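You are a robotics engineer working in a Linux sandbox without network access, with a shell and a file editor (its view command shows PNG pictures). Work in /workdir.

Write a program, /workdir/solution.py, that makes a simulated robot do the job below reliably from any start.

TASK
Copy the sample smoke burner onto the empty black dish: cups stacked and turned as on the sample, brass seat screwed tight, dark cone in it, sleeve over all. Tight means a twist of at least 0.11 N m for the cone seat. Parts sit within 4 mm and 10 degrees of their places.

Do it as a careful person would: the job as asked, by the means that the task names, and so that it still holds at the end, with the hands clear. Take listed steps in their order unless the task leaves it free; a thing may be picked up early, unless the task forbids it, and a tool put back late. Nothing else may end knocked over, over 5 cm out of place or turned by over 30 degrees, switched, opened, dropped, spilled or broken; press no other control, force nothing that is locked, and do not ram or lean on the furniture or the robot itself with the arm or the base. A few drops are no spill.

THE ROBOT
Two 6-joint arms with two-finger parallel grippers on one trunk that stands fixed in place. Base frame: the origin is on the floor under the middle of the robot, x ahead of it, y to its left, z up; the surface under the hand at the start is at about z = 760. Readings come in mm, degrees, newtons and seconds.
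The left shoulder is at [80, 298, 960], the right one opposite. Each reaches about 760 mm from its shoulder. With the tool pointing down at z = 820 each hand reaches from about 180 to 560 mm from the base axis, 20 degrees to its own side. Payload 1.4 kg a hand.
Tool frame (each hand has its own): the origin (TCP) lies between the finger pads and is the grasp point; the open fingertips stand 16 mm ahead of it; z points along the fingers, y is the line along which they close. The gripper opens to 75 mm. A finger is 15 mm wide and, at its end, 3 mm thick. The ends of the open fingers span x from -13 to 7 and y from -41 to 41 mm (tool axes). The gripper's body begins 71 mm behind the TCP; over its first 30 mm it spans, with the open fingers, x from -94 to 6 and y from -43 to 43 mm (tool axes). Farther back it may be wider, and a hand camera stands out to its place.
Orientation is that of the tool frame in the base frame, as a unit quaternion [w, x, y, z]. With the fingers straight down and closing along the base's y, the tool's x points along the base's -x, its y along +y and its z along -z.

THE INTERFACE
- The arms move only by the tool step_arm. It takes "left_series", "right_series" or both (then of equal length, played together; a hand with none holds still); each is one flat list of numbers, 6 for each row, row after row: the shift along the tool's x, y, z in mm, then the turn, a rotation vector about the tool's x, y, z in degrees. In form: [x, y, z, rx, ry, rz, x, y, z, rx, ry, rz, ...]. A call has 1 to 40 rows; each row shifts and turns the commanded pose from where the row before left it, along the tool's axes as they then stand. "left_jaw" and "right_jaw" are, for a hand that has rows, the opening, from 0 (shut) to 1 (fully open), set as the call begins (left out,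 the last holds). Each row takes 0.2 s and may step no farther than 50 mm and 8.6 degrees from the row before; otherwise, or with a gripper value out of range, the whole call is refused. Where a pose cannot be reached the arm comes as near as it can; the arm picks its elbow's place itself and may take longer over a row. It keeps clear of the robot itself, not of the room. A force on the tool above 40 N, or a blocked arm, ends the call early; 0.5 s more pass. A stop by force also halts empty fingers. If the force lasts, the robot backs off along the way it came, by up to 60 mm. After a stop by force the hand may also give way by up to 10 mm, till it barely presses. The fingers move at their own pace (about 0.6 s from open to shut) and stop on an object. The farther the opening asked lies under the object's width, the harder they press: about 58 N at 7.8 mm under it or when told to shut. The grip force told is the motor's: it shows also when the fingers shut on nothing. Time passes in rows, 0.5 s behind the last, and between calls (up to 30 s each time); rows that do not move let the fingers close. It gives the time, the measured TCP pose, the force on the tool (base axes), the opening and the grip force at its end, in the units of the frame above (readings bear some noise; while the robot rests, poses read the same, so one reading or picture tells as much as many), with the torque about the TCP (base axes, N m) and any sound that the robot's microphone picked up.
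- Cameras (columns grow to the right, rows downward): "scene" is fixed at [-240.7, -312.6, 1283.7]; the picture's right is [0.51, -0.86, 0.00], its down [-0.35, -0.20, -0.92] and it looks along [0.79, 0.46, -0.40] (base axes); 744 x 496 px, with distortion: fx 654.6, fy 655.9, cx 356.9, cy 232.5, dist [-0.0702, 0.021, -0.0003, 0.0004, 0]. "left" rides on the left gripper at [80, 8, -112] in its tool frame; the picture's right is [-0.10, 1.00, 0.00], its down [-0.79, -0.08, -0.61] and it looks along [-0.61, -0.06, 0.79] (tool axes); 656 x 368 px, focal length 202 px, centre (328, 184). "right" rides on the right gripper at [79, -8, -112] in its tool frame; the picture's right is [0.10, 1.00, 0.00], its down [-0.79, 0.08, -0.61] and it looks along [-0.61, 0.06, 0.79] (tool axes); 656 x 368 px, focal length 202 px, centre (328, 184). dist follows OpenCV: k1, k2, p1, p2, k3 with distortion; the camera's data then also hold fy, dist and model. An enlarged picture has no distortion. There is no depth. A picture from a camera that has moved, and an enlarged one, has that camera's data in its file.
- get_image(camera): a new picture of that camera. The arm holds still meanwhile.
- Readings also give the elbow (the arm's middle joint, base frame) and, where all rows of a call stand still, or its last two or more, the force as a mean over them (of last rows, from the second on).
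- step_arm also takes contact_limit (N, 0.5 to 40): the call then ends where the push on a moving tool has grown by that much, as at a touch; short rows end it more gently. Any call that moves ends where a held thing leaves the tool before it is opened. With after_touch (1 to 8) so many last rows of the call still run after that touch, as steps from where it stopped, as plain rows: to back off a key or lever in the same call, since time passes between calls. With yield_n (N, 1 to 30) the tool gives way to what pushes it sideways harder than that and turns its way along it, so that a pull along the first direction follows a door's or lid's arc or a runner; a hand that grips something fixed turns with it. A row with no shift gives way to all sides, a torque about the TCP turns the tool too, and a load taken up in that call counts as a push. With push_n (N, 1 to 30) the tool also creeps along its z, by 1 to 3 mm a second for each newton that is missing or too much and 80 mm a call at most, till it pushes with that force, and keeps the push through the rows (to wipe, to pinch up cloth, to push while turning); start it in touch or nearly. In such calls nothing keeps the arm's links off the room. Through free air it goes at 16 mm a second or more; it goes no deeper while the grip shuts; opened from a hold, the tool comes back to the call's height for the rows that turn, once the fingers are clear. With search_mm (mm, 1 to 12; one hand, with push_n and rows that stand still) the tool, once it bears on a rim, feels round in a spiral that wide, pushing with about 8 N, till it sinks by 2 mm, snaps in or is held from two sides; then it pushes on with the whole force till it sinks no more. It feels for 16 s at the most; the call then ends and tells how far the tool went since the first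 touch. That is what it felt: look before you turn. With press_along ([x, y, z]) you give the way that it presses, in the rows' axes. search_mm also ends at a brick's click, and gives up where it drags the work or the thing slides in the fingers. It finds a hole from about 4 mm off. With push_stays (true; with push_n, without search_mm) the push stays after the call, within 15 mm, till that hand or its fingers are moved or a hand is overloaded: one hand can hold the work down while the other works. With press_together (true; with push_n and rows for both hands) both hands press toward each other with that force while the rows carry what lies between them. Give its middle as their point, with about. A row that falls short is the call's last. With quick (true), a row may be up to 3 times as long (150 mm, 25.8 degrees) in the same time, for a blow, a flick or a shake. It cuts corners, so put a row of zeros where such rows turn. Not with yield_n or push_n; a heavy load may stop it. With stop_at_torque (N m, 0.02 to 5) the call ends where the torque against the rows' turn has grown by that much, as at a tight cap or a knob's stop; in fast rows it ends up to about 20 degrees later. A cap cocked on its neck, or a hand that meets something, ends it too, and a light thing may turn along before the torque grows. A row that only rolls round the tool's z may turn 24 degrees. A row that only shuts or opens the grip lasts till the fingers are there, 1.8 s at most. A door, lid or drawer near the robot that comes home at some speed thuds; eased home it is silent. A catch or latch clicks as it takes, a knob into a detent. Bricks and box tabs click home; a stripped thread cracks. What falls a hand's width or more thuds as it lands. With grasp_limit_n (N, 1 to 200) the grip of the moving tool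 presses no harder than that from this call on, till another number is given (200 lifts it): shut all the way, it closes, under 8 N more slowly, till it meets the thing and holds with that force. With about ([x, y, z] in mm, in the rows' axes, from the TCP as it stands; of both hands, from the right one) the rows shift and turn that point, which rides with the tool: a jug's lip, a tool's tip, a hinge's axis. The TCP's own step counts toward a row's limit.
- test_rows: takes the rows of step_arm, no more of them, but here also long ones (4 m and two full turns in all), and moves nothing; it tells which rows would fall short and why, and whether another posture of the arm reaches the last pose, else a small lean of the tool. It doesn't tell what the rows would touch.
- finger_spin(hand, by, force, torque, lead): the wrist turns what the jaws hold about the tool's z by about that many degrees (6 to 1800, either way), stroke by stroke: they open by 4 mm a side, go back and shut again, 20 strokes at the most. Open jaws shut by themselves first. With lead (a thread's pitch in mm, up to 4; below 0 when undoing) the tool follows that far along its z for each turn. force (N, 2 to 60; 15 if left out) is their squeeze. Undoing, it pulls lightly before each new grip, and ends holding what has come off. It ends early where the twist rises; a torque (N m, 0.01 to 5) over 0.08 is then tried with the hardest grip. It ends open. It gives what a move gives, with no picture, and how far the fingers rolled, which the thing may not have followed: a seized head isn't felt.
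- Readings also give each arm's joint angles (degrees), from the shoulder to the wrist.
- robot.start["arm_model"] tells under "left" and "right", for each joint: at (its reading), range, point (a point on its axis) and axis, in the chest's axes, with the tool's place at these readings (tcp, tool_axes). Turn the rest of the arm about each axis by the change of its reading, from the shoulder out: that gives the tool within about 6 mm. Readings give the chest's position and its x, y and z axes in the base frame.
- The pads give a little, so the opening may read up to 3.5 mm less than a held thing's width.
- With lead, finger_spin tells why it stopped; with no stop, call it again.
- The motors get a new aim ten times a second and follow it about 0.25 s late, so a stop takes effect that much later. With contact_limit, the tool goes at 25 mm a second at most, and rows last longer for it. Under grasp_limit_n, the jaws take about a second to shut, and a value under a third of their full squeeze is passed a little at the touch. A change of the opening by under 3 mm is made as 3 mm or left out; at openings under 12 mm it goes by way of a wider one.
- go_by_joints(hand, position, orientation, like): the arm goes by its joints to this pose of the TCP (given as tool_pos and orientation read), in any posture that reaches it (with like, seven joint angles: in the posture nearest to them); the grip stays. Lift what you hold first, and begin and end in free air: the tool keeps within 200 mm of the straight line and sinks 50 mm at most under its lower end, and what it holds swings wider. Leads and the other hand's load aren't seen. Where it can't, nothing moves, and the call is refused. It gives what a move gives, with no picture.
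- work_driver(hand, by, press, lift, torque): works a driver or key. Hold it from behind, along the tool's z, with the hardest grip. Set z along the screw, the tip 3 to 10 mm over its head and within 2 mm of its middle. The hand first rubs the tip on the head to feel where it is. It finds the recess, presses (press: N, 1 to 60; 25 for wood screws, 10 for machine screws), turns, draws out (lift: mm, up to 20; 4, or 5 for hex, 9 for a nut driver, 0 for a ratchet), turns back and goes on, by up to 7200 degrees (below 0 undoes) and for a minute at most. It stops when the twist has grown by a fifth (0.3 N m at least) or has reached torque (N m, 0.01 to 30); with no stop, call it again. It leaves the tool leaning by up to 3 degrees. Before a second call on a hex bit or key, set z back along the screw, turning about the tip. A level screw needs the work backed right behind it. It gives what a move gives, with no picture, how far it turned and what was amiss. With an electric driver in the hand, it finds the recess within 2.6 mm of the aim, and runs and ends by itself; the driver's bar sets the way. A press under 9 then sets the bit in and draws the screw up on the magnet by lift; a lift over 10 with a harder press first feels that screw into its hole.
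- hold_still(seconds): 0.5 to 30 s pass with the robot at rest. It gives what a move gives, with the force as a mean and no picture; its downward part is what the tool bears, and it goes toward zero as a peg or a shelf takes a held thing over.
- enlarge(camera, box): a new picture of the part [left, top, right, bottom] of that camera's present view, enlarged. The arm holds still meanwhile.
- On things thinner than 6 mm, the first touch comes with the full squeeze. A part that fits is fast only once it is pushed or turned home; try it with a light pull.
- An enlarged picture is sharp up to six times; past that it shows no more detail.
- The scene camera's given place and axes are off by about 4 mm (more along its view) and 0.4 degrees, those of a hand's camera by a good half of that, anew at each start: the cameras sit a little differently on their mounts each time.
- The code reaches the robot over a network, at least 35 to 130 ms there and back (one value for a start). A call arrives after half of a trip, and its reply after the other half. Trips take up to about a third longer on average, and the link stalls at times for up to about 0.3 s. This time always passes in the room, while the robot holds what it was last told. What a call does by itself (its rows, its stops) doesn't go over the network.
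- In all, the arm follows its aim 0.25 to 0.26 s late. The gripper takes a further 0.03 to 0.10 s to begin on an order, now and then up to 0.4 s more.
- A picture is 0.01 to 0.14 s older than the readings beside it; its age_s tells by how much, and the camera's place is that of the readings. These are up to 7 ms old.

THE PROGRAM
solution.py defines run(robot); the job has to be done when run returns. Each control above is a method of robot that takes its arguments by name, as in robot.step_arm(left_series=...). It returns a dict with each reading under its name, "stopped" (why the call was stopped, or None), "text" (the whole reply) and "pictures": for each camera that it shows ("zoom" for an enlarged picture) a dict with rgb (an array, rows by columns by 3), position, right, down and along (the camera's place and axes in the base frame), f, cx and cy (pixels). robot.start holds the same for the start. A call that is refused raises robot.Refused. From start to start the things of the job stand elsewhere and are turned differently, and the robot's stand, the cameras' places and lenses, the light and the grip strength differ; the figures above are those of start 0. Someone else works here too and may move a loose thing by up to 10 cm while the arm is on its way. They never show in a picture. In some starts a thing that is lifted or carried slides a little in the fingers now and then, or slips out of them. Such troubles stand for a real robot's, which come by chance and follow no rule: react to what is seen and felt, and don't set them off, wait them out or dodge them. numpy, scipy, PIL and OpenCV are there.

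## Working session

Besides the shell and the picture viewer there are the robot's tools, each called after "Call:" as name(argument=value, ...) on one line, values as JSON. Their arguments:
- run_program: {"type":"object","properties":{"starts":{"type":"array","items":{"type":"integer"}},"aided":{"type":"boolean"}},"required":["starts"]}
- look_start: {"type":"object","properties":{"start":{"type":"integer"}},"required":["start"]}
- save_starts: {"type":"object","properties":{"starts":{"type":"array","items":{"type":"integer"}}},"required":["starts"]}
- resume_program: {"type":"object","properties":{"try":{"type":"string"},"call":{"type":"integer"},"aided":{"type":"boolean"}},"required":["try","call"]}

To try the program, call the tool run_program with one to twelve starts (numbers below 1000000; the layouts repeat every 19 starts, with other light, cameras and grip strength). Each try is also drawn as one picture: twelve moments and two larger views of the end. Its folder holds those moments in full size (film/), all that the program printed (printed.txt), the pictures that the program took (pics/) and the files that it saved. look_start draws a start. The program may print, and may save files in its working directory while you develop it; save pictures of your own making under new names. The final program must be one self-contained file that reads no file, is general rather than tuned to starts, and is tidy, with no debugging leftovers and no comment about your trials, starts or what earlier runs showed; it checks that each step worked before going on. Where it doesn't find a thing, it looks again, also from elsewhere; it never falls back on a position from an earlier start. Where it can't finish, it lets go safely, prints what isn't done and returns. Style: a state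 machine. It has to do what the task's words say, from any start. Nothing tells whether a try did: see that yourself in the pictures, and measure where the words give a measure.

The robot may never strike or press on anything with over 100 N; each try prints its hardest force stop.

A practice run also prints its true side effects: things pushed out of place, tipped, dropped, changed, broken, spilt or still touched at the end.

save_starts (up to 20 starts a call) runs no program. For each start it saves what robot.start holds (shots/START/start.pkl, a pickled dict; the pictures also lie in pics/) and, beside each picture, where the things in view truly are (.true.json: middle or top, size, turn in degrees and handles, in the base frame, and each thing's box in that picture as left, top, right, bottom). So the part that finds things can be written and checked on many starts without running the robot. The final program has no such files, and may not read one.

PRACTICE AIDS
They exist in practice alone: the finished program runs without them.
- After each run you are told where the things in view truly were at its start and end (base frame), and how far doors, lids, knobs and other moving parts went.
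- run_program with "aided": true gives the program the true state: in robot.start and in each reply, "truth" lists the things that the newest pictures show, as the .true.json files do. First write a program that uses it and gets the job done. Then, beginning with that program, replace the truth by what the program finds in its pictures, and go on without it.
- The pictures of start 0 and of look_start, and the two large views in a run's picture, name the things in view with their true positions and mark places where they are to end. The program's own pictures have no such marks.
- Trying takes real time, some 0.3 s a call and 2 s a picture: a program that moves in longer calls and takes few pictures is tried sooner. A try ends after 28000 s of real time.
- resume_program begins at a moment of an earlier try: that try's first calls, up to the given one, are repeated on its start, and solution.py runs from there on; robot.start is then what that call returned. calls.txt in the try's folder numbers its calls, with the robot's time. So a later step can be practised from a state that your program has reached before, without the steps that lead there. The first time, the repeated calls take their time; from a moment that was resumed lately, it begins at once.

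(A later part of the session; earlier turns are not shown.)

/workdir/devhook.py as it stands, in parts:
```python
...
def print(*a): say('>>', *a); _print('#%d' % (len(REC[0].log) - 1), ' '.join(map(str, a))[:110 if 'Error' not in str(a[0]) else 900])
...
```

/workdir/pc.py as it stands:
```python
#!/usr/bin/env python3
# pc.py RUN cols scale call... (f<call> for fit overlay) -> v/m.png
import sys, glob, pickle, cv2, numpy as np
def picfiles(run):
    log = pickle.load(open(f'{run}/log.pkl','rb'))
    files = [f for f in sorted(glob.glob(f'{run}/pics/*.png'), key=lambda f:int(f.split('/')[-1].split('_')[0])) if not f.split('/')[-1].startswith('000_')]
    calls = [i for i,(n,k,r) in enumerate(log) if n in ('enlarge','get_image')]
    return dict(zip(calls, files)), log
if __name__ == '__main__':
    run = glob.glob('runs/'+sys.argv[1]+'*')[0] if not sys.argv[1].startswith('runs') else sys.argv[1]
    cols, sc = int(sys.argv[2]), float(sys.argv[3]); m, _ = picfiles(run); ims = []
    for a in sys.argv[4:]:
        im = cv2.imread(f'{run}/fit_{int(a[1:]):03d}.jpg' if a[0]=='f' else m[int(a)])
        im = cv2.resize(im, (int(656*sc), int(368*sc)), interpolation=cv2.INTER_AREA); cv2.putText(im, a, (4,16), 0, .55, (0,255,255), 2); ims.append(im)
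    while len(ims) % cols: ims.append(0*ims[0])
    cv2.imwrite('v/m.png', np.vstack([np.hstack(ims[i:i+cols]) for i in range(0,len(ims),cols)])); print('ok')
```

Call:
run_program(starts=[62,63,64,65,66,67,68,69,70,71,72,73])

```text
start 62: the program ran to its end; ended at 873 s after 604 calls; force stops 0; side effects: none; picture: runs/028_start62/film.png
truly, at the start (base frame, mm): burner dish middle [540.0, -118.0, 809.0], turned -95.0 degrees; large leaf cup middle [421.0, -186.0, 772.0], turned -178.0 degrees; medium leaf cup middle [416.0, 67.0, 772.0], turned -41.0 degrees; small leaf cup middle [419.0, -95.0, 772.0], turned 168.0 degrees; backflow cone middle [438.0, -21.0, 776.0], turned 143.0 degrees; wind sleeve middle [547.0, -305.0, 830.0], turned 81.0 degrees; cone seat middle [433.0, -265.0, 769.0], turned -153.0 degrees; sample burner middle [555.0, 66.0, 846.0], turned -79.0 degrees
truly, at the end (base frame, mm): burner dish middle [540.0, -117.0, 809.0], turned -94.0 degrees; large leaf cup middle [538.0, -137.0, 790.0], turned -97.0 degrees; medium leaf cup middle [523.0, -115.0, 814.0], turned 174.0 degrees; small leaf cup middle [542.0, -103.0, 838.0], turned 84.0 degrees; backflow cone middle [540.0, -119.0, 880.0], turned 125.0 degrees; wind sleeve middle [539.0, -118.0, 838.0], turned 87.0 degrees; cone seat middle [540.0, -117.0, 859.0], turned -100.0 degrees
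truly, parts that move: ink pad lid turns from 0 (shut) to 170 (open) degrees: -0 at the start, -0 to -0 on the way, -0 at the end
twist on the seat (N m): 0.10 0.05 0.15 0.13 0.14 0.17 0.18
the burner is built

start 63: the program ran to its end; ended at 847 s after 616 calls; force stops 0; side effects: none; picture: runs/028_start63/film.png
truly, at the start (base frame, mm): burner dish middle [428.0, -79.0, 809.0], turned -88.0 degrees; large leaf cup middle [303.0, -76.0, 772.0], turned -114.0 degrees; medium leaf cup middle [294.0, 95.0, 772.0], turned -137.0 degrees; small leaf cup middle [280.0, -169.0, 772.0], turned 78.0 degrees; backflow cone middle [264.0, -2.0, 776.0], turned 80.0 degrees; wind sleeve middle [401.0, -252.0, 830.0], turned -28.0 degrees; cone seat middle [314.0, 2.0, 769.0], turned -116.0 degrees; sample burner middle [418.0, 108.0, 846.0], turned -93.0 degrees; incense cone middle [584.0, -248.0, 783.0], turned -30.0 degrees; incense cone middle [582.0, -268.0, 783.0], turned -70.0 degrees; reject bowl middle [605.0, -100.0, 794.0], turned 90.0 degrees; tub lid middle [610.0, -280.0, 817.0], turned 85.0 degrees; incense cone middle [580.0, -287.0, 783.0], turned -110.0 degrees; broken cone middle [599.0, -91.0, 781.0], turned 140.0 degrees; incense cone middle [579.0, -306.0, 783.0], turned -150.0 degrees; broken cone middle [609.0, -110.0, 779.0], turned 90.0 degrees
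truly, at the end (base frame, mm): burner dish middle [430.0, -79.0, 809.0], turned -89.0 degrees; large leaf cup middle [431.0, -99.0, 790.0], turned -87.0 degrees; medium leaf cup middle [413.0, -80.0, 814.0], turned -179.0 degrees; small leaf cup middle [430.0, -65.0, 838.0], turned 92.0 degrees; backflow cone middle [431.0, -79.0, 880.0], turned 43.0 degrees; wind sleeve middle [429.0, -80.0, 838.0], turned 3.0 degrees; cone seat middle [430.0, -79.0, 859.0], turned -115.0 degrees; sample burner middle [418.0, 108.0, 846.0], turned -93.0 degrees; incense cone middle [579.0, -306.0, 783.0], turned -150.0 degrees; incense cone middle [580.0, -287.0, 783.0], turned -110.0 degrees; tub lid middle [610.0, -280.0, 817.0], turned 85.0 degrees; incense cone middle [582.0, -268.0, 783.0], turned -70.0 degrees; incense cone middle [584.0, -248.0, 783.0], turned -30.0 degrees; incense cone middle [601.0, -269.0, 783.0], turned 130.0 degrees; packed tub middle [610.0, -280.0, 789.0], turned 85.0 degrees; incense cone middle [603.0, -250.0, 783.0], turned 170.0 degrees
truly, parts that move: ink pad lid turns from 0 (shut) to 170 (open) degrees: -0 at the start, -0 to -0 on the way, -0 at the end
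fetch: the right arm stopped early (stopped in row 5 (right hand): the held thing left the tool; the commanded pose is now the measured one)
twist on the seat (N m): 0.04 0.03 0.09 0.12 0.14 0.15 0.16 0.20
the burner is built

start 64: the program ran to its end; ended at 917 s after 623 calls; force stops 0; side effects: none; picture: runs/028_start64/film.png
truly, at the start (base frame, mm): burner dish middle [436.0, -39.0, 809.0], turned -92.0 degrees; large leaf cup middle [321.0, -56.0, 772.0], turned -84.0 degrees; medium leaf cup middle [340.0, 145.0, 772.0], turned -177.0 degrees; small leaf cup middle [316.0, 21.0, 772.0], turned -90.0 degrees; backflow cone middle [266.0, 65.0, 776.0], turned -125.0 degrees; wind sleeve middle [422.0, -214.0, 830.0], turned -58.0 degrees; cone seat middle [329.0, 78.0, 769.0], turned 90.0 degrees; sample burner middle [494.0, 167.0, 846.0], turned -92.0 degrees; incense cone middle [578.0, -256.0, 783.0], turned -150.0 degrees; incense cone middle [632.0, -483.0, 782.0], turned 30.0 degrees; incense cone middle [634.0, -503.0, 778.0], turned -112.0 degrees; incense cone middle [580.0, -237.0, 783.0], turned -110.0 degrees; incense cone middle [598.0, -258.0, 783.0], turned 50.0 degrees; tub lid middle [610.0, -230.0, 817.0], turned 85.0 degrees; incense cone middle [639.0, -523.0, 776.0], turned 80.0 degrees; incense cone middle [650.0, -484.0, 782.0], turned -28.0 degrees
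truly, at the end (base frame, mm): burner dish middle [437.0, -39.0, 809.0], turned -92.0 degrees; large leaf cup middle [437.0, -59.0, 790.0], turned -92.0 degrees; medium leaf cup middle [420.0, -39.0, 814.0], turned 179.0 degrees; small leaf cup middle [438.0, -25.0, 838.0], turned 87.0 degrees; backflow cone middle [438.0, -39.0, 880.0], turned -95.0 degrees; wind sleeve middle [435.0, -39.0, 838.0], turned -32.0 degrees; cone seat middle [437.0, -39.0, 859.0], turned 113.0 degrees; sample burner middle [494.0, 167.0, 846.0], turned -92.0 degrees; incense cone middle [578.0, -256.0, 783.0], turned -150.0 degrees; incense cone middle [580.0, -237.0, 783.0], turned -110.0 degrees; tub lid middle [610.0, -230.0, 817.0], turned 85.0 degrees; incense cone middle [598.0, -258.0, 783.0], turned 50.0 degrees; incense cone middle [582.0, -218.0, 783.0], turned -70.0 degrees; incense cone middle [599.0, -239.0, 783.0], turned 90.0 degrees; incense cone middle [584.0, -198.0, 783.0], turned -30.0 degrees; packed tub middle [610.0, -230.0, 789.0], turned 85.0 degrees
truly, parts that move: ink pad lid turns from 0 (shut) to 170 (open) degrees: -0 at the start, -0 to -0 on the way, -0 at the end
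twist on the seat (N m): 0.06 0.08 0.09 0.16 0.17
the burner is built

start 65: the program ran to its end; ended at 827 s after 580 calls; force stops 0; side effects: none; picture: runs/028_start65/film.png
truly, at the start (base frame, mm): burner dish middle [442.0, -2.0, 809.0], turned -88.0 degrees; large leaf cup middle [303.0, -61.0, 772.0], turned 44.0 degrees; medium leaf cup middle [331.0, 117.0, 772.0], turned -12.0 degrees; small leaf cup middle [306.0, 42.0, 772.0], turned -79.0 degrees; backflow cone middle [363.0, 170.0, 776.0], turned -10.0 degrees; wind sleeve middle [450.0, -157.0, 830.0], turned 87.0 degrees; cone seat middle [323.0, -157.0, 769.0], turned -1.0 degrees; sample burner middle [472.0, 164.0, 846.0], turned -86.0 degrees; incense cone middle [584.0, -198.0, 783.0], turned -30.0 degrees; reject bowl middle [605.0, -50.0, 794.0], turned 90.0 degrees; incense cone middle [582.0, -218.0, 783.0], turned -70.0 degrees; broken cone middle [599.0, -41.0, 781.0], turned 140.0 degrees; incense cone middle [580.0, -237.0, 783.0], turned -110.0 degrees; tub lid middle [610.0, -230.0, 817.0], turned 85.0 degrees; broken cone middle [609.0, -60.0, 779.0], turned 90.0 degrees; incense cone middle [579.0, -256.0, 783.0], turned -150.0 degrees
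truly, at the end (base frame, mm): burner dish middle [443.0, -3.0, 809.0], turned -88.0 degrees; large leaf cup middle [443.0, -22.0, 790.0], turned -88.0 degrees; medium leaf cup middle [426.0, -3.0, 814.0], turned -179.0 degrees; small leaf cup middle [443.0, 11.0, 838.0], turned 91.0 degrees; backflow cone middle [443.0, -3.0, 880.0], turned -36.0 degrees; wind sleeve middle [442.0, -3.0, 838.0], turned 111.0 degrees; cone seat middle [443.0, -3.0, 859.0], turned -21.0 degrees; sample burner middle [472.0, 164.0, 846.0], turned -86.0 degrees; incense cone middle [579.0, -256.0, 783.0], turned -150.0 degrees; incense cone middle [580.0, -237.0, 783.0], turned -110.0 degrees; tub lid middle [610.0, -230.0, 817.0], turned 85.0 degrees; incense cone middle [598.0, -258.0, 783.0], turned 50.0 degrees; incense cone middle [582.0, -218.0, 783.0], turned -70.0 degrees; incense cone middle [600.0, -239.0, 783.0], turned 90.0 degrees; incense cone middle [584.0, -198.0, 783.0], turned -30.0 degrees; packed tub middle [610.0, -230.0, 789.0], turned 85.0 degrees
truly, parts that move: ink pad lid turns from 0 (shut) to 170 (open) degrees: -0 at the start, -0 to -0 on the way, -0 at the end
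twist on the seat (N m): 0.05 0.03 0.10 0.12 0.13 0.12 0.16 0.16 0.18 0.21
the burner is built

start 66: the program ran to its end; ended at 800 s after 585 calls; force stops 0; side effects: none; picture: runs/028_start66/film.png
truly, at the start (base frame, mm): burner dish middle [381.0, 112.0, 809.0], turned -92.0 degrees; large leaf cup middle [252.0, 54.0, 772.0], turned 8.0 degrees; medium leaf cup middle [271.0, 296.0, 772.0], turned -118.0 degrees; small leaf cup middle [271.0, 206.0, 772.0], turned 65.0 degrees; backflow cone middle [203.0, 187.0, 776.0], turned -42.0 degrees; wind sleeve middle [379.0, -117.0, 830.0], turned -2.0 degrees; cone seat middle [287.0, -7.0, 769.0], turned -15.0 degrees; incense cone middle [528.0, -156.0, 783.0], turned -150.0 degrees; incense cone middle [582.0, -383.0, 782.0], turned 30.0 degrees; incense cone middle [548.0, -158.0, 783.0], turned 50.0 degrees; incense cone middle [530.0, -137.0, 783.0], turned -110.0 degrees; incense cone middle [584.0, -403.0, 778.0], turned -112.0 degrees; incense cone middle [600.0, -384.0, 782.0], turned -28.0 degrees; tub lid middle [560.0, -130.0, 817.0], turned 85.0 degrees; incense cone middle [567.0, -160.0, 783.0], turned -110.0 degrees; incense cone middle [549.0, -139.0, 783.0], turned 90.0 degrees
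truly, at the end (base frame, mm): burner dish middle [382.0, 111.0, 809.0], turned -93.0 degrees; large leaf cup middle [382.0, 92.0, 790.0], turned -93.0 degrees; medium leaf cup middle [365.0, 112.0, 814.0], turned 177.0 degrees; small leaf cup middle [383.0, 125.0, 838.0], turned 87.0 degrees; backflow cone middle [382.0, 111.0, 880.0], turned -72.0 degrees; wind sleeve middle [381.0, 111.0, 838.0], turned 40.0 degrees; cone seat middle [382.0, 111.0, 859.0], turned 34.0 degrees; sample burner middle [447.0, 271.0, 846.0], turned -95.0 degrees; incense cone middle [582.0, -383.0, 782.0], turned 30.0 degrees; incense cone middle [584.0, -403.0, 778.0], turned -112.0 degrees; incense cone middle [589.0, -423.0, 776.0], turned 80.0 degrees; incense cone middle [589.0, -444.0, 778.0], turned -111.0 degrees; incense cone middle [600.0, -384.0, 782.0], turned -28.0 degrees; incense cone middle [604.0, -402.0, 781.0], turned 45.0 degrees; incense cone middle [594.0, -464.0, 776.0], turned -44.0 degrees; incense cone middle [528.0, -156.0, 783.0], turned -150.0 degrees
truly, parts that move: ink pad lid turns from 0 (shut) to 170 (open) degrees: -0 at the start, -0 to -0 on the way, -0 at the end
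start_seat: the seat does not go onto the stud
twist on the seat (N m): 0.05 0.13 0.12 0.17 0.17
the burner is built

start 67: the program ran to its end; ended at 825 s after 579 calls; force stops 0; side effects: none; picture: runs/028_start67/film.png
truly, at the start (base frame, mm): burner dish middle [400.0, -2.0, 809.0], turned -90.0 degrees; large leaf cup middle [275.0, -142.0, 772.0], turned 131.0 degrees; medium leaf cup middle [251.0, 167.0, 772.0], turned 69.0 degrees; small leaf cup middle [210.0, -47.0, 772.0], turned 153.0 degrees; backflow cone middle [436.0, -136.0, 776.0], turned 75.0 degrees; wind sleeve middle [413.0, -240.0, 830.0], turned 10.0 degrees; cone seat middle [350.0, -120.0, 769.0], turned 141.0 degrees; sample burner middle [433.0, 174.0, 846.0], turned -92.0 degrees; tub lid middle [560.0, -230.0, 817.0], turned 85.0 degrees; incense cone middle [534.0, -198.0, 783.0], turned -30.0 degrees; incense cone middle [532.0, -218.0, 783.0], turned -70.0 degrees; incense cone middle [530.0, -237.0, 783.0], turned -110.0 degrees; incense cone middle [529.0, -256.0, 783.0], turned -150.0 degrees; incense cone middle [553.0, -200.0, 783.0], turned 170.0 degrees; incense cone middle [551.0, -219.0, 783.0], turned 130.0 degrees; incense cone middle [550.0, -239.0, 783.0], turned 90.0 degrees
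truly, at the end (base frame, mm): burner dish middle [402.0, -2.0, 809.0], turned -90.0 degrees; large leaf cup middle [402.0, -22.0, 790.0], turned -90.0 degrees; medium leaf cup middle [385.0, -2.0, 814.0], turned 180.0 degrees; small leaf cup middle [402.0, 12.0, 838.0], turned 89.0 degrees; backflow cone middle [401.0, -2.0, 880.0], turned -126.0 degrees; wind sleeve middle [401.0, -2.0, 838.0], turned 47.0 degrees; cone seat middle [402.0, -2.0, 859.0], turned 172.0 degrees; sample burner middle [433.0, 174.0, 846.0], turned -92.0 degrees; incense cone middle [529.0, -256.0, 783.0], turned -150.0 degrees; incense cone middle [530.0, -237.0, 783.0], turned -110.0 degrees; tub lid middle [560.0, -230.0, 817.0], turned 85.0 degrees; incense cone middle [548.0, -258.0, 783.0], turned 50.0 degrees; incense cone middle [532.0, -218.0, 783.0], turned -70.0 degrees; incense cone middle [550.0, -239.0, 783.0], turned 90.0 degrees; incense cone middle [534.0, -198.0, 783.0], turned -30.0 degrees; incense cone middle [567.0, -260.0, 783.0], turned -110.0 degrees
truly, parts that move: ink pad lid turns from 0 (shut) to 170 (open) degrees: -0 at the start, -0 to -0 on the way, -0 at the end
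twist on the seat (N m): 0.12 0.21 0.14 0.18 0.18
the burner is built

start 68: the program ran to its end; ended at 855 s after 617 calls; force stops 0; side effects: none; picture: runs/028_start68/film.png
truly, at the start (base frame, mm): burner dish middle [394.0, 34.0, 809.0], turned -92.0 degrees; large leaf cup middle [240.0, -68.0, 772.0], turned -7.0 degrees; medium leaf cup middle [262.0, 246.0, 772.0], turned -94.0 degrees; small leaf cup middle [254.0, 117.0, 772.0], turned -167.0 degrees; backflow cone middle [321.0, 166.0, 776.0], turned -33.0 degrees; wind sleeve middle [390.0, -123.0, 830.0], turned -12.0 degrees; cone seat middle [283.0, -149.0, 769.0], turned -47.0 degrees; sample burner middle [456.0, 209.0, 846.0], turned -79.0 degrees; incense cone middle [582.0, -432.0, 782.0], turned 30.0 degrees; ink pad lid middle [616.0, 235.0, 778.0], turned to -0.0 degrees (shut 0.0, open 170.0); incense cone middle [585.0, -453.0, 778.0], turned -112.0 degrees; ink pad middle [616.0, 235.0, 768.0], turned 90.0 degrees; incense cone middle [589.0, -473.0, 776.0], turned 80.0 degrees; incense cone middle [589.0, -494.0, 778.0], turned -111.0 degrees; incense cone middle [600.0, -434.0, 782.0], turned -28.0 degrees; incense cone middle [604.0, -452.0, 781.0], turned 46.0 degrees
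truly, at the end (base frame, mm): burner dish middle [395.0, 33.0, 809.0], turned -93.0 degrees; large leaf cup middle [395.0, 13.0, 790.0], turned -93.0 degrees; medium leaf cup middle [378.0, 34.0, 814.0], turned 176.0 degrees; small leaf cup middle [396.0, 47.0, 838.0], turned 87.0 degrees; backflow cone middle [395.0, 32.0, 880.0], turned -36.0 degrees; wind sleeve middle [394.0, 32.0, 838.0], turned 33.0 degrees; cone seat middle [395.0, 33.0, 859.0], turned 60.0 degrees; sample burner middle [456.0, 209.0, 846.0], turned -79.0 degrees; incense cone middle [529.0, -206.0, 783.0], turned -150.0 degrees; incense cone middle [582.0, -432.0, 782.0], turned 30.0 degrees; incense cone middle [585.0, -453.0, 778.0], turned -112.0 degrees; incense cone middle [530.0, -187.0, 783.0], turned -110.0 degrees; incense cone middle [548.0, -208.0, 783.0], turned 50.0 degrees; tub lid middle [560.0, -180.0, 817.0], turned 85.0 degrees; incense cone middle [589.0, -473.0, 776.0], turned 80.0 degrees; incense cone middle [600.0, -434.0, 782.0], turned -28.0 degrees
truly, parts that move: ink pad lid turns from 0 (shut) to 170 (open) degrees: -0 at the start, -0 to -0 on the way, -0 at the end
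stack_cup: the right arm stopped early (stopped in row 8 (right hand): the held thing left the tool; the commanded pose is now the measured one)
twist on the seat (N m): 0.07 0.15 0.14 0.16 0.17
the burner is built

start 69: the program ran to its end; ended at 964 s after 699 calls; force stops 0; side effects: none; picture: runs/028_start69/film.png
truly, at the start (base frame, mm): burner dish middle [449.0, 1.0, 809.0], turned -89.0 degrees; large leaf cup middle [318.0, -121.0, 772.0], turned 10.0 degrees; medium leaf cup middle [293.0, 143.0, 772.0], turned -68.0 degrees; small leaf cup middle [301.0, 20.0, 772.0], turned -124.0 degrees; backflow cone middle [329.0, -50.0, 776.0], turned -132.0 degrees; wind sleeve middle [446.0, -167.0, 830.0], turned 98.0 degrees; cone seat middle [310.0, -231.0, 769.0], turned -168.0 degrees; sample burner middle [485.0, 157.0, 846.0], turned -89.0 degrees; incense cone middle [584.0, -198.0, 783.0], turned -30.0 degrees; reject bowl middle [605.0, -50.0, 794.0], turned 90.0 degrees; incense cone middle [582.0, -218.0, 783.0], turned -70.0 degrees; broken cone middle [599.0, -41.0, 781.0], turned 140.0 degrees; incense cone middle [580.0, -237.0, 783.0], turned -110.0 degrees; tub lid middle [610.0, -230.0, 817.0], turned 85.0 degrees; broken cone middle [609.0, -60.0, 779.0], turned 90.0 degrees; incense cone middle [579.0, -256.0, 783.0], turned -150.0 degrees
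truly, at the end (base frame, mm): burner dish middle [448.0, 0.0, 809.0], turned -89.0 degrees; large leaf cup middle [449.0, -20.0, 790.0], turned -89.0 degrees; medium leaf cup middle [431.0, -1.0, 814.0], turned -179.0 degrees; small leaf cup middle [449.0, 14.0, 838.0], turned 90.0 degrees; backflow cone middle [449.0, -1.0, 880.0], turned -138.0 degrees; wind sleeve middle [449.0, 1.0, 838.0], turned 135.0 degrees; cone seat middle [448.0, 0.0, 859.0], turned 133.0 degrees; sample burner middle [485.0, 157.0, 846.0], turned -89.0 degrees; incense cone middle [579.0, -256.0, 783.0], turned -150.0 degrees; incense cone middle [580.0, -237.0, 783.0], turned -110.0 degrees; tub lid middle [610.0, -230.0, 817.0], turned 85.0 degrees; incense cone middle [598.0, -258.0, 783.0], turned 50.0 degrees; incense cone middle [582.0, -218.0, 783.0], turned -70.0 degrees; incense cone middle [600.0, -239.0, 783.0], turned 90.0 degrees; incense cone middle [584.0, -198.0, 783.0], turned -30.0 degrees; packed tub middle [610.0, -230.0, 789.0], turned 85.0 degrees
truly, parts that move: ink pad lid turns from 0 (shut) to 170 (open) degrees: -0 at the start, -0 to -0 on the way, -0 at the end
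read_dish: the dish is not where it was
read_dish: the dish is not where it was
read_dish: the dish is not where it was
read_dish: the dish is not where it was
read_dish: the sleeve has been moved
twist on the seat (N m): 0.07 0.06 0.10 0.08 0.17 0.18
the burner is built

start 70: the program ran to its end; ended at 890 s after 630 calls; force stops 0; side effects: none; picture: runs/028_start70/film.png
truly, at the start (base frame, mm): burner dish middle [450.0, 48.0, 809.0], turned -90.0 degrees; large leaf cup middle [305.0, -5.0, 772.0], turned -168.0 degrees; medium leaf cup middle [315.0, 190.0, 772.0], turned -144.0 degrees; small leaf cup middle [413.0, -269.0, 772.0], turned -92.0 degrees; backflow cone middle [307.0, 77.0, 776.0], turned 31.0 degrees; wind sleeve middle [454.0, -114.0, 830.0], turned 93.0 degrees; cone seat middle [308.0, -134.0, 769.0], turned -9.0 degrees; sample burner middle [475.0, 201.0, 846.0], turned -88.0 degrees; incense cone middle [584.0, -148.0, 783.0], turned -30.0 degrees; incense cone middle [582.0, -168.0, 783.0], turned -70.0 degrees; incense cone middle [580.0, -187.0, 783.0], turned -110.0 degrees; tub lid middle [610.0, -180.0, 817.0], turned 85.0 degrees; incense cone middle [578.0, -206.0, 783.0], turned -150.0 degrees; ink pad lid middle [666.0, 235.0, 778.0], turned to -0.0 degrees (shut 0.0, open 170.0); incense cone middle [603.0, -150.0, 783.0], turned 170.0 degrees; broken cone middle [599.0, 9.0, 781.0], turned 140.0 degrees
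truly, at the end (base frame, mm): burner dish middle [452.0, 49.0, 809.0], turned -90.0 degrees; large leaf cup middle [452.0, 30.0, 790.0], turned -90.0 degrees; medium leaf cup middle [435.0, 49.0, 814.0], turned 180.0 degrees; small leaf cup middle [452.0, 63.0, 838.0], turned 89.0 degrees; backflow cone middle [452.0, 49.0, 880.0], turned 49.0 degrees; wind sleeve middle [450.0, 49.0, 838.0], turned 137.0 degrees; cone seat middle [452.0, 49.0, 859.0], turned 40.0 degrees; sample burner middle [475.0, 201.0, 846.0], turned -88.0 degrees; incense cone middle [578.0, -206.0, 783.0], turned -150.0 degrees; incense cone middle [580.0, -187.0, 783.0], turned -110.0 degrees; incense cone middle [632.0, -433.0, 782.0], turned 30.0 degrees; incense cone middle [598.0, -208.0, 783.0], turned 50.0 degrees; tub lid middle [610.0, -180.0, 817.0], turned 85.0 degrees; incense cone middle [634.0, -453.0, 778.0], turned -112.0 degrees; incense cone middle [582.0, -168.0, 783.0], turned -70.0 degrees; incense cone middle [599.0, -189.0, 783.0], turned 90.0 degrees
truly, parts that move: ink pad lid turns from 0 (shut) to 170 (open) degrees: -0 at the start, -0 to -0 on the way, -0 at the end
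twist on the seat (N m): 0.15 0.15 0.17 0.23
the burner is built

start 71: the program ran to its end; ended at 850 s after 584 calls; force stops 0; side effects: none; picture: runs/028_start71/film.png
truly, at the start (base frame, mm): burner dish middle [378.0, -53.0, 809.0], turned -94.0 degrees; large leaf cup middle [245.0, 57.0, 772.0], turned -15.0 degrees; medium leaf cup middle [299.0, 142.0, 772.0], turned -109.0 degrees; small leaf cup middle [259.0, -21.0, 772.0], turned -41.0 degrees; backflow cone middle [388.0, -179.0, 776.0], turned -131.0 degrees; wind sleeve middle [408.0, -332.0, 830.0], turned -174.0 degrees; cone seat middle [259.0, -139.0, 769.0], turned 120.0 degrees; sample burner middle [420.0, 122.0, 846.0], turned -97.0 degrees; incense cone middle [534.0, -248.0, 783.0], turned -30.0 degrees; tub lid middle [560.0, -280.0, 817.0], turned 85.0 degrees; incense cone middle [532.0, -268.0, 783.0], turned -70.0 degrees; reject bowl middle [555.0, -100.0, 794.0], turned 90.0 degrees; incense cone middle [530.0, -287.0, 783.0], turned -110.0 degrees; broken cone middle [549.0, -91.0, 781.0], turned 140.0 degrees; incense cone middle [529.0, -306.0, 783.0], turned -150.0 degrees; incense cone middle [553.0, -250.0, 783.0], turned 170.0 degrees
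truly, at the end (base frame, mm): burner dish middle [379.0, -52.0, 809.0], turned -95.0 degrees; large leaf cup middle [377.0, -72.0, 790.0], turned -95.0 degrees; medium leaf cup middle [362.0, -50.0, 814.0], turned 175.0 degrees; small leaf cup middle [380.0, -38.0, 838.0], turned 84.0 degrees; backflow cone middle [379.0, -52.0, 880.0], turned -115.0 degrees; wind sleeve middle [380.0, -51.0, 838.0], turned -145.0 degrees; cone seat middle [379.0, -52.0, 859.0], turned 102.0 degrees; incense cone middle [529.0, -306.0, 783.0], turned -150.0 degrees; incense cone middle [530.0, -287.0, 783.0], turned -110.0 degrees; tub lid middle [560.0, -280.0, 817.0], turned 85.0 degrees; incense cone middle [532.0, -268.0, 783.0], turned -70.0 degrees; sample burner middle [420.0, 122.0, 846.0], turned -97.0 degrees; incense cone middle [548.0, -308.0, 783.0], turned 50.0 degrees; incense cone middle [550.0, -289.0, 783.0], turned 90.0 degrees; incense cone middle [534.0, -248.0, 783.0], turned -30.0 degrees; packed tub middle [560.0, -280.0, 789.0], turned 85.0 degrees
truly, parts that move: ink pad lid turns from 0 (shut) to 170 (open) degrees: -0 at the start, -0 to -0 on the way, -0 at the end
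twist on the seat (N m): 0.07 0.07 0.16 0.12 0.12 0.13 0.15 0.18 0.18
the burner is built

start 72: the program ran to its end; ended at 901 s after 627 calls; force stops 0; side effects: none; picture: runs/028_start72/film.png
truly, at the start (base frame, mm): burner dish middle [485.0, -25.0, 809.0], turned -99.0 degrees; large leaf cup middle [346.0, -9.0, 772.0], turned 76.0 degrees; medium leaf cup middle [360.0, 206.0, 772.0], turned -133.0 degrees; small leaf cup middle [428.0, 131.0, 772.0], turned 30.0 degrees; backflow cone middle [354.0, -228.0, 776.0], turned 170.0 degrees; wind sleeve middle [483.0, -238.0, 830.0], turned -102.0 degrees; cone seat middle [347.0, -83.0, 769.0], turned -157.0 degrees; sample burner middle [550.0, 168.0, 846.0], turned -98.0 degrees; incense cone middle [634.0, -198.0, 783.0], turned -30.0 degrees; incense cone middle [632.0, -218.0, 783.0], turned -70.0 degrees; incense cone middle [630.0, -237.0, 783.0], turned -110.0 degrees; tub lid middle [660.0, -230.0, 817.0], turned 85.0 degrees; incense cone middle [628.0, -256.0, 783.0], turned -150.0 degrees; reject bowl middle [655.0, -50.0, 794.0], turned 90.0 degrees; incense cone middle [653.0, -200.0, 783.0], turned 170.0 degrees; incense cone middle [651.0, -219.0, 783.0], turned 130.0 degrees
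truly, at the end (base frame, mm): burner dish middle [487.0, -27.0, 809.0], turned -101.0 degrees; large leaf cup middle [483.0, -46.0, 790.0], turned -100.0 degrees; medium leaf cup middle [470.0, -24.0, 814.0], turned 168.0 degrees; small leaf cup middle [489.0, -13.0, 838.0], turned 78.0 degrees; backflow cone middle [486.0, -26.0, 880.0], turned 154.0 degrees; wind sleeve middle [486.0, -28.0, 838.0], turned -81.0 degrees; cone seat middle [487.0, -27.0, 859.0], turned -148.0 degrees; sample burner middle [550.0, 168.0, 846.0], turned -98.0 degrees; incense cone middle [628.0, -256.0, 783.0], turned -150.0 degrees; incense cone middle [630.0, -237.0, 783.0], turned -110.0 degrees
truly, parts that move: ink pad lid turns from 0 (shut) to 170 (open) degrees: -0 at the start, -0 to -0 on the way, -0 at the end
stack_cup: cannot see how the pink cup is held
twist on the seat (N m): 0.02 0.01 0.09 0.13 0.15 0.19 0.17
the burner is built

start 73: the program ran to its end; ended at 809 s after 572 calls; force stops 0; side effects: none; picture: runs/028_start73/film.png
truly, at the start (base frame, mm): burner dish middle [400.0, -52.0, 809.0], turned -90.0 degrees; large leaf cup middle [226.0, -125.0, 772.0], turned -88.0 degrees; medium leaf cup middle [280.0, 118.0, 772.0], turned -126.0 degrees; small leaf cup middle [277.0, -42.0, 772.0], turned -90.0 degrees; backflow cone middle [266.0, 21.0, 776.0], turned -143.0 degrees; wind sleeve middle [330.0, -201.0, 830.0], turned -89.0 degrees; cone seat middle [356.0, -297.0, 769.0], turned -83.0 degrees; sample burner middle [414.0, 106.0, 846.0], turned -86.0 degrees; incense cone middle [534.0, -248.0, 783.0], turned -30.0 degrees; tub lid middle [560.0, -280.0, 817.0], turned 85.0 degrees; incense cone middle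 [532.0, -268.0, 783.0], turned -70.0 degrees; reject bowl middle [555.0, -100.0, 794.0], turned 90.0 degrees; incense cone middle [530.0, -287.0, 783.0], turned -110.0 degrees; broken cone middle [549.0, -91.0, 781.0], turned 140.0 degrees; incense cone middle [529.0, -306.0, 783.0], turned -150.0 degrees; incense cone middle [553.0, -250.0, 783.0], turned 170.0 degrees
truly, at the end (base frame, mm): burner dish middle [391.0, -81.0, 809.0], turned -90.0 degrees; large leaf cup middle [391.0, -101.0, 790.0], turned -90.0 degrees; medium leaf cup middle [374.0, -81.0, 814.0], turned 180.0 degrees; small leaf cup middle [391.0, -68.0, 838.0], turned 90.0 degrees; backflow cone middle [391.0, -81.0, 880.0], turned 177.0 degrees; wind sleeve middle [389.0, -81.0, 838.0], turned -69.0 degrees; cone seat middle [391.0, -81.0, 859.0], turned -168.0 degrees; incense cone middle [529.0, -306.0, 783.0], turned -150.0 degrees; incense cone middle [530.0, -287.0, 783.0], turned -110.0 degrees; tub lid middle [560.0, -280.0, 817.0], turned 85.0 degrees; incense cone middle [532.0, -268.0, 783.0], turned -70.0 degrees; incense cone middle [548.0, -308.0, 783.0], turned 50.0 degrees; sample burner middle [414.0, 106.0, 846.0], turned -86.0 degrees; incense cone middle [550.0, -289.0, 783.0], turned 90.0 degrees; incense cone middle [534.0, -248.0, 783.0], turned -30.0 degrees; packed tub middle [560.0, -280.0, 789.0], turned 85.0 degrees
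truly, parts that move: ink pad lid turns from 0 (shut) to 170 (open) degrees: -0 at the start, -0 to -0 on the way, -0 at the end
twist on the seat (N m): 0.02 0.05 0.08 0.12 0.15 0.18 0.11 0.20 0.23
the burner is built
```

```bash
cd /workdir && cp solution.py bak3/solution_028.py && ls runs/028_start69 && ls runs/028_start69/pics | wc -l && sed -n 1,5p runs/028_start69/calls.txt | cut -c1-300; cat pf.py; cat tr.sh
```

```text
calls.txt
film
film.png
pics
printed.txt
solution.py
516
1 1.0 s step_arm
2 1.9 s step_arm
3 8.2 s step_arm
4 9.9 s step_arm
5 10.0 s enlarge
#!/usr/bin/env python3
# pf.py cols scale crop run:call ... (fit overlays; run:pcall = raw picture)
import sys,cv2,numpy as np,glob
from pc import picfiles
cols,sc,crop=int(sys.argv[1]),float(sys.argv[2]),int(sys.argv[3]); ims=[]
for a in sys.argv[4:]:
    r,c=a.split(':'); r='runs/'+r.replace('_','_start')
    im=cv2.imread(picfiles(r)[0][int(c[1:])] if c[0]=='p' else f'{r}/fit_{int(c):03d}.jpg')
    im=cv2.resize(im,(656,368))[:,crop:656-crop]; im=cv2.resize(im,None,fx=sc,fy=sc,interpolation=cv2.INTER_AREA); cv2.putText(im,a,(4,14),0,.5,(0,255,255),2); ims.append(im)
while len(ims)%cols: ims.append(0*ims[0])
cv2.imwrite('v/m.png',np.vstack([np.hstack(ims[i:i+cols]) for i in range(0,len(ims),cols)])); print('ok')
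#!/bin/bash
# tr.sh RUN a b [cols] [grep -v pattern]
awk -v a=$2 -v b=$3 '{n=substr($1,2)+0; if(n>=a&&n<=b)print}' /workdir/runs/$1/trace.txt | grep -v -E "${5:-   leaf|settled| shut}" | sed -e 's/  */ /g' -e 's/\[ /[/g' | cut -c1-${4:-125}
```

View /workdir/runs/028_start69/film.png

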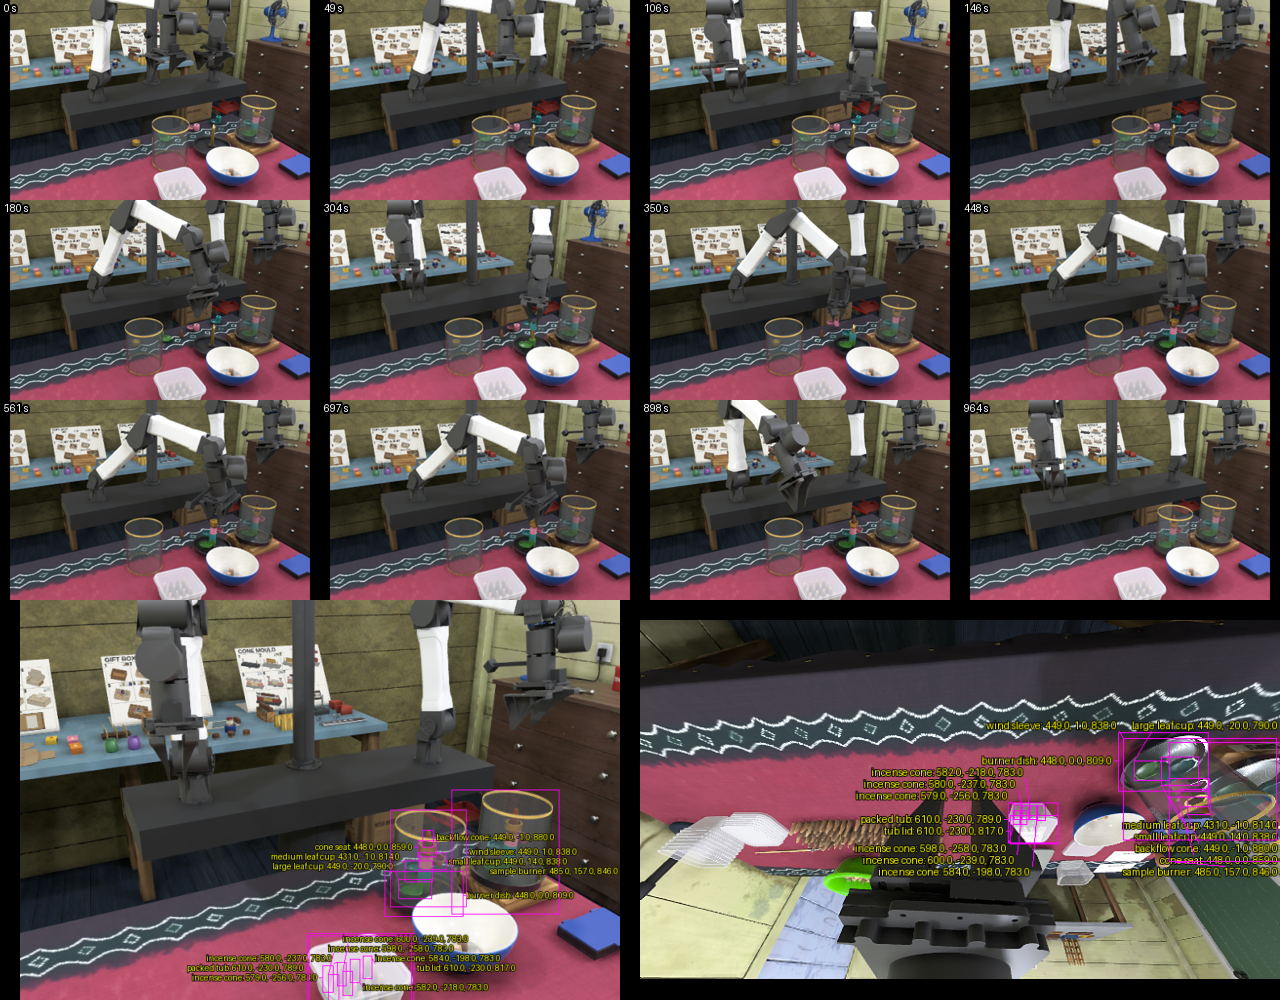

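```bash
cd /workdir && awk '$2>95 && $2<185' runs/028_start69/calls.txt | awk '{printf "%s:%s:%s ", $1,$2,substr($4,1,4)}'; echo; cat pc.py; ls runs/028_start69/pics | head -8
```

```text
114:99.4:step 115:99.4:get_ 116:106.1:step 117:106.1:get_ 118:106.3:enla 119:106.3:enla 120:106.5:enla 121:106.6:enla 122:107.7:step 123:108.7:step 124:108.7:get_ 125:115.6:step 126:120.2:step 127:120.2:enla 128:125.0:step 129:125.0:get_ 130:131.7:step 131:131.7:get_ 132:131.9:enla 133:131.9:enla 134:132.1:enla 135:132.2:enla 136:133.3:step 137:134.2:step 138:134.3:get_ 139:141.2:step 140:145.7:step 141:145.8:enla 142:150.6:step 143:150.7:get_ 144:157.3:step 145:157.4:get_ 146:157.6:enla 147:157.6:enla 148:157.8:enla 149:157.9:enla 150:159.0:step 151:159.9:step 152:160.0:get_ 153:162.9:step 154:162.9:enla 155:163.3:get_ 156:166.2:step 157:166.2:get_ 158:166.3:enla 159:166.4:enla 160:166.9:get_ 161:173.5:step 162:173.6:get_ 163:179.9:step 164:179.9:get_ 165:181.0:step 166:181.9:step 
#!/usr/bin/env python3
# pc.py RUN cols scale call... (f<call> for fit overlay) -> v/m.png
import sys, glob, pickle, cv2, numpy as np
def picfiles(run):
    log = pickle.load(open(f'{run}/log.pkl','rb'))
    files = [f for f in sorted(glob.glob(f'{run}/pics/*.png'), key=lambda f:int(f.split('/')[-1].split('_')[0])) if not f.split('/')[-1].startswith('000_')]
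    calls = [i for i,(n,k,r) in enumerate(log) if n in ('enlarge','get_image')]
    return dict(zip(calls, files)), log
if __name__ == '__main__':
    run = glob.glob('runs/'+sys.argv[1]+'*')[0] if not sys.argv[1].startswith('runs') else sys.argv[1]
    cols, sc = int(sys.argv[2]), float(sys.argv[3]); m, _ = picfiles(run); ims = []
    for a in sys.argv[4:]:
        im = cv2.imread(f'{run}/fit_{int(a[1:]):03d}.jpg' if a[0]=='f' else m[int(a)])
        im = cv2.resize(im, (int(656*sc), int(368*sc)), interpolation=cv2.INTER_AREA); cv2.putText(im, a, (4,16), 0, .55, (0,255,255), 2); ims.append(im)
    while len(ims) % cols: ims.append(0*ims[0])
    cv2.imwrite('v/m.png', np.vstack([np.hstack(ims[i:i+cols]) for i in range(0,len(ims),cols)])); print('ok')
000_left.json
000_left.png
000_right.json
000_right.png
000_scene.json
000_scene.png
006_zoom.json
006_zoom.png
```

```bash
cd /workdir && cat > pm.py <<'P'
#!/usr/bin/env python3
# pm.py RUN cols scale first last  -> v/m.png of the pictures taken in these calls (any build)
import sys,glob,cv2,numpy as np
r='runs/'+sys.argv[1].replace('_','_start'); cols,sc=int(sys.argv[2]),float(sys.argv[3])
fs={int(f.split('/')[-1].split('_')[0]):f for f in glob.glob(r+'/pics/*.png')}
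want=[]
for a in sys.argv[4:]:
    if '-' in a: lo,hi=map(int,a.split('-')); want+=[k for k in sorted(fs) if lo<=k<=hi]
    else: want.append(int(a))
ims=[]
for k in want:
    im=cv2.imread(fs[k]); h,w=im.shape[:2]; s=min(656*sc/w,368*sc/h); im=cv2.resize(im,None,fx=s,fy=s,interpolation=cv2.INTER_AREA)
    c=np.zeros((int(368*sc)+1,int(656*sc)+1,3),np.uint8); c[:im.shape[0],:im.shape[1]]=im; cv2.putText(c,str(k),(4,16),0,.55,(0,255,255),2); ims.append(c)
while len(ims)%cols: ims.append(0*ims[0])
cv2.imwrite('v/m.png',np.vstack([np.hstack(ims[i:i+cols]) for i in range(0,len(ims),cols)])); print(want)
P
ls runs/028_start69/pics | grep png | awk -F_ '$1>=105 && $1<=175' | tr '\n' ' '; python3 pm.py 028_69 3 0.62 116-135
```

```text
105_zoom.png 107_zoom.png 108_zoom.png 111_zoom.png 112_zoom.png 113_scene.png 115_scene.png 116_zoom.png 117_zoom.png 118_zoom.png 119_zoom.png 122_scene.png 126_zoom.png 129_scene.png 132_scene.png 133_zoom.png 134_zoom.png 135_zoom.png 136_zoom.png 139_scene.png 143_zoom.png 146_scene.png 149_scene.png 150_zoom.png 151_zoom.png 152_zoom.png 153_zoom.png 156_scene.png 160_zoom.png 162_scene.png 164_scene.png 165_zoom.png 166_zoom.png 167_zoom.png 168_zoom.png 171_scene.png 173_zoom.png 174_scene.png [116, 117, 118, 119, 122, 126, 129, 132, 133, 134, 135]
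```

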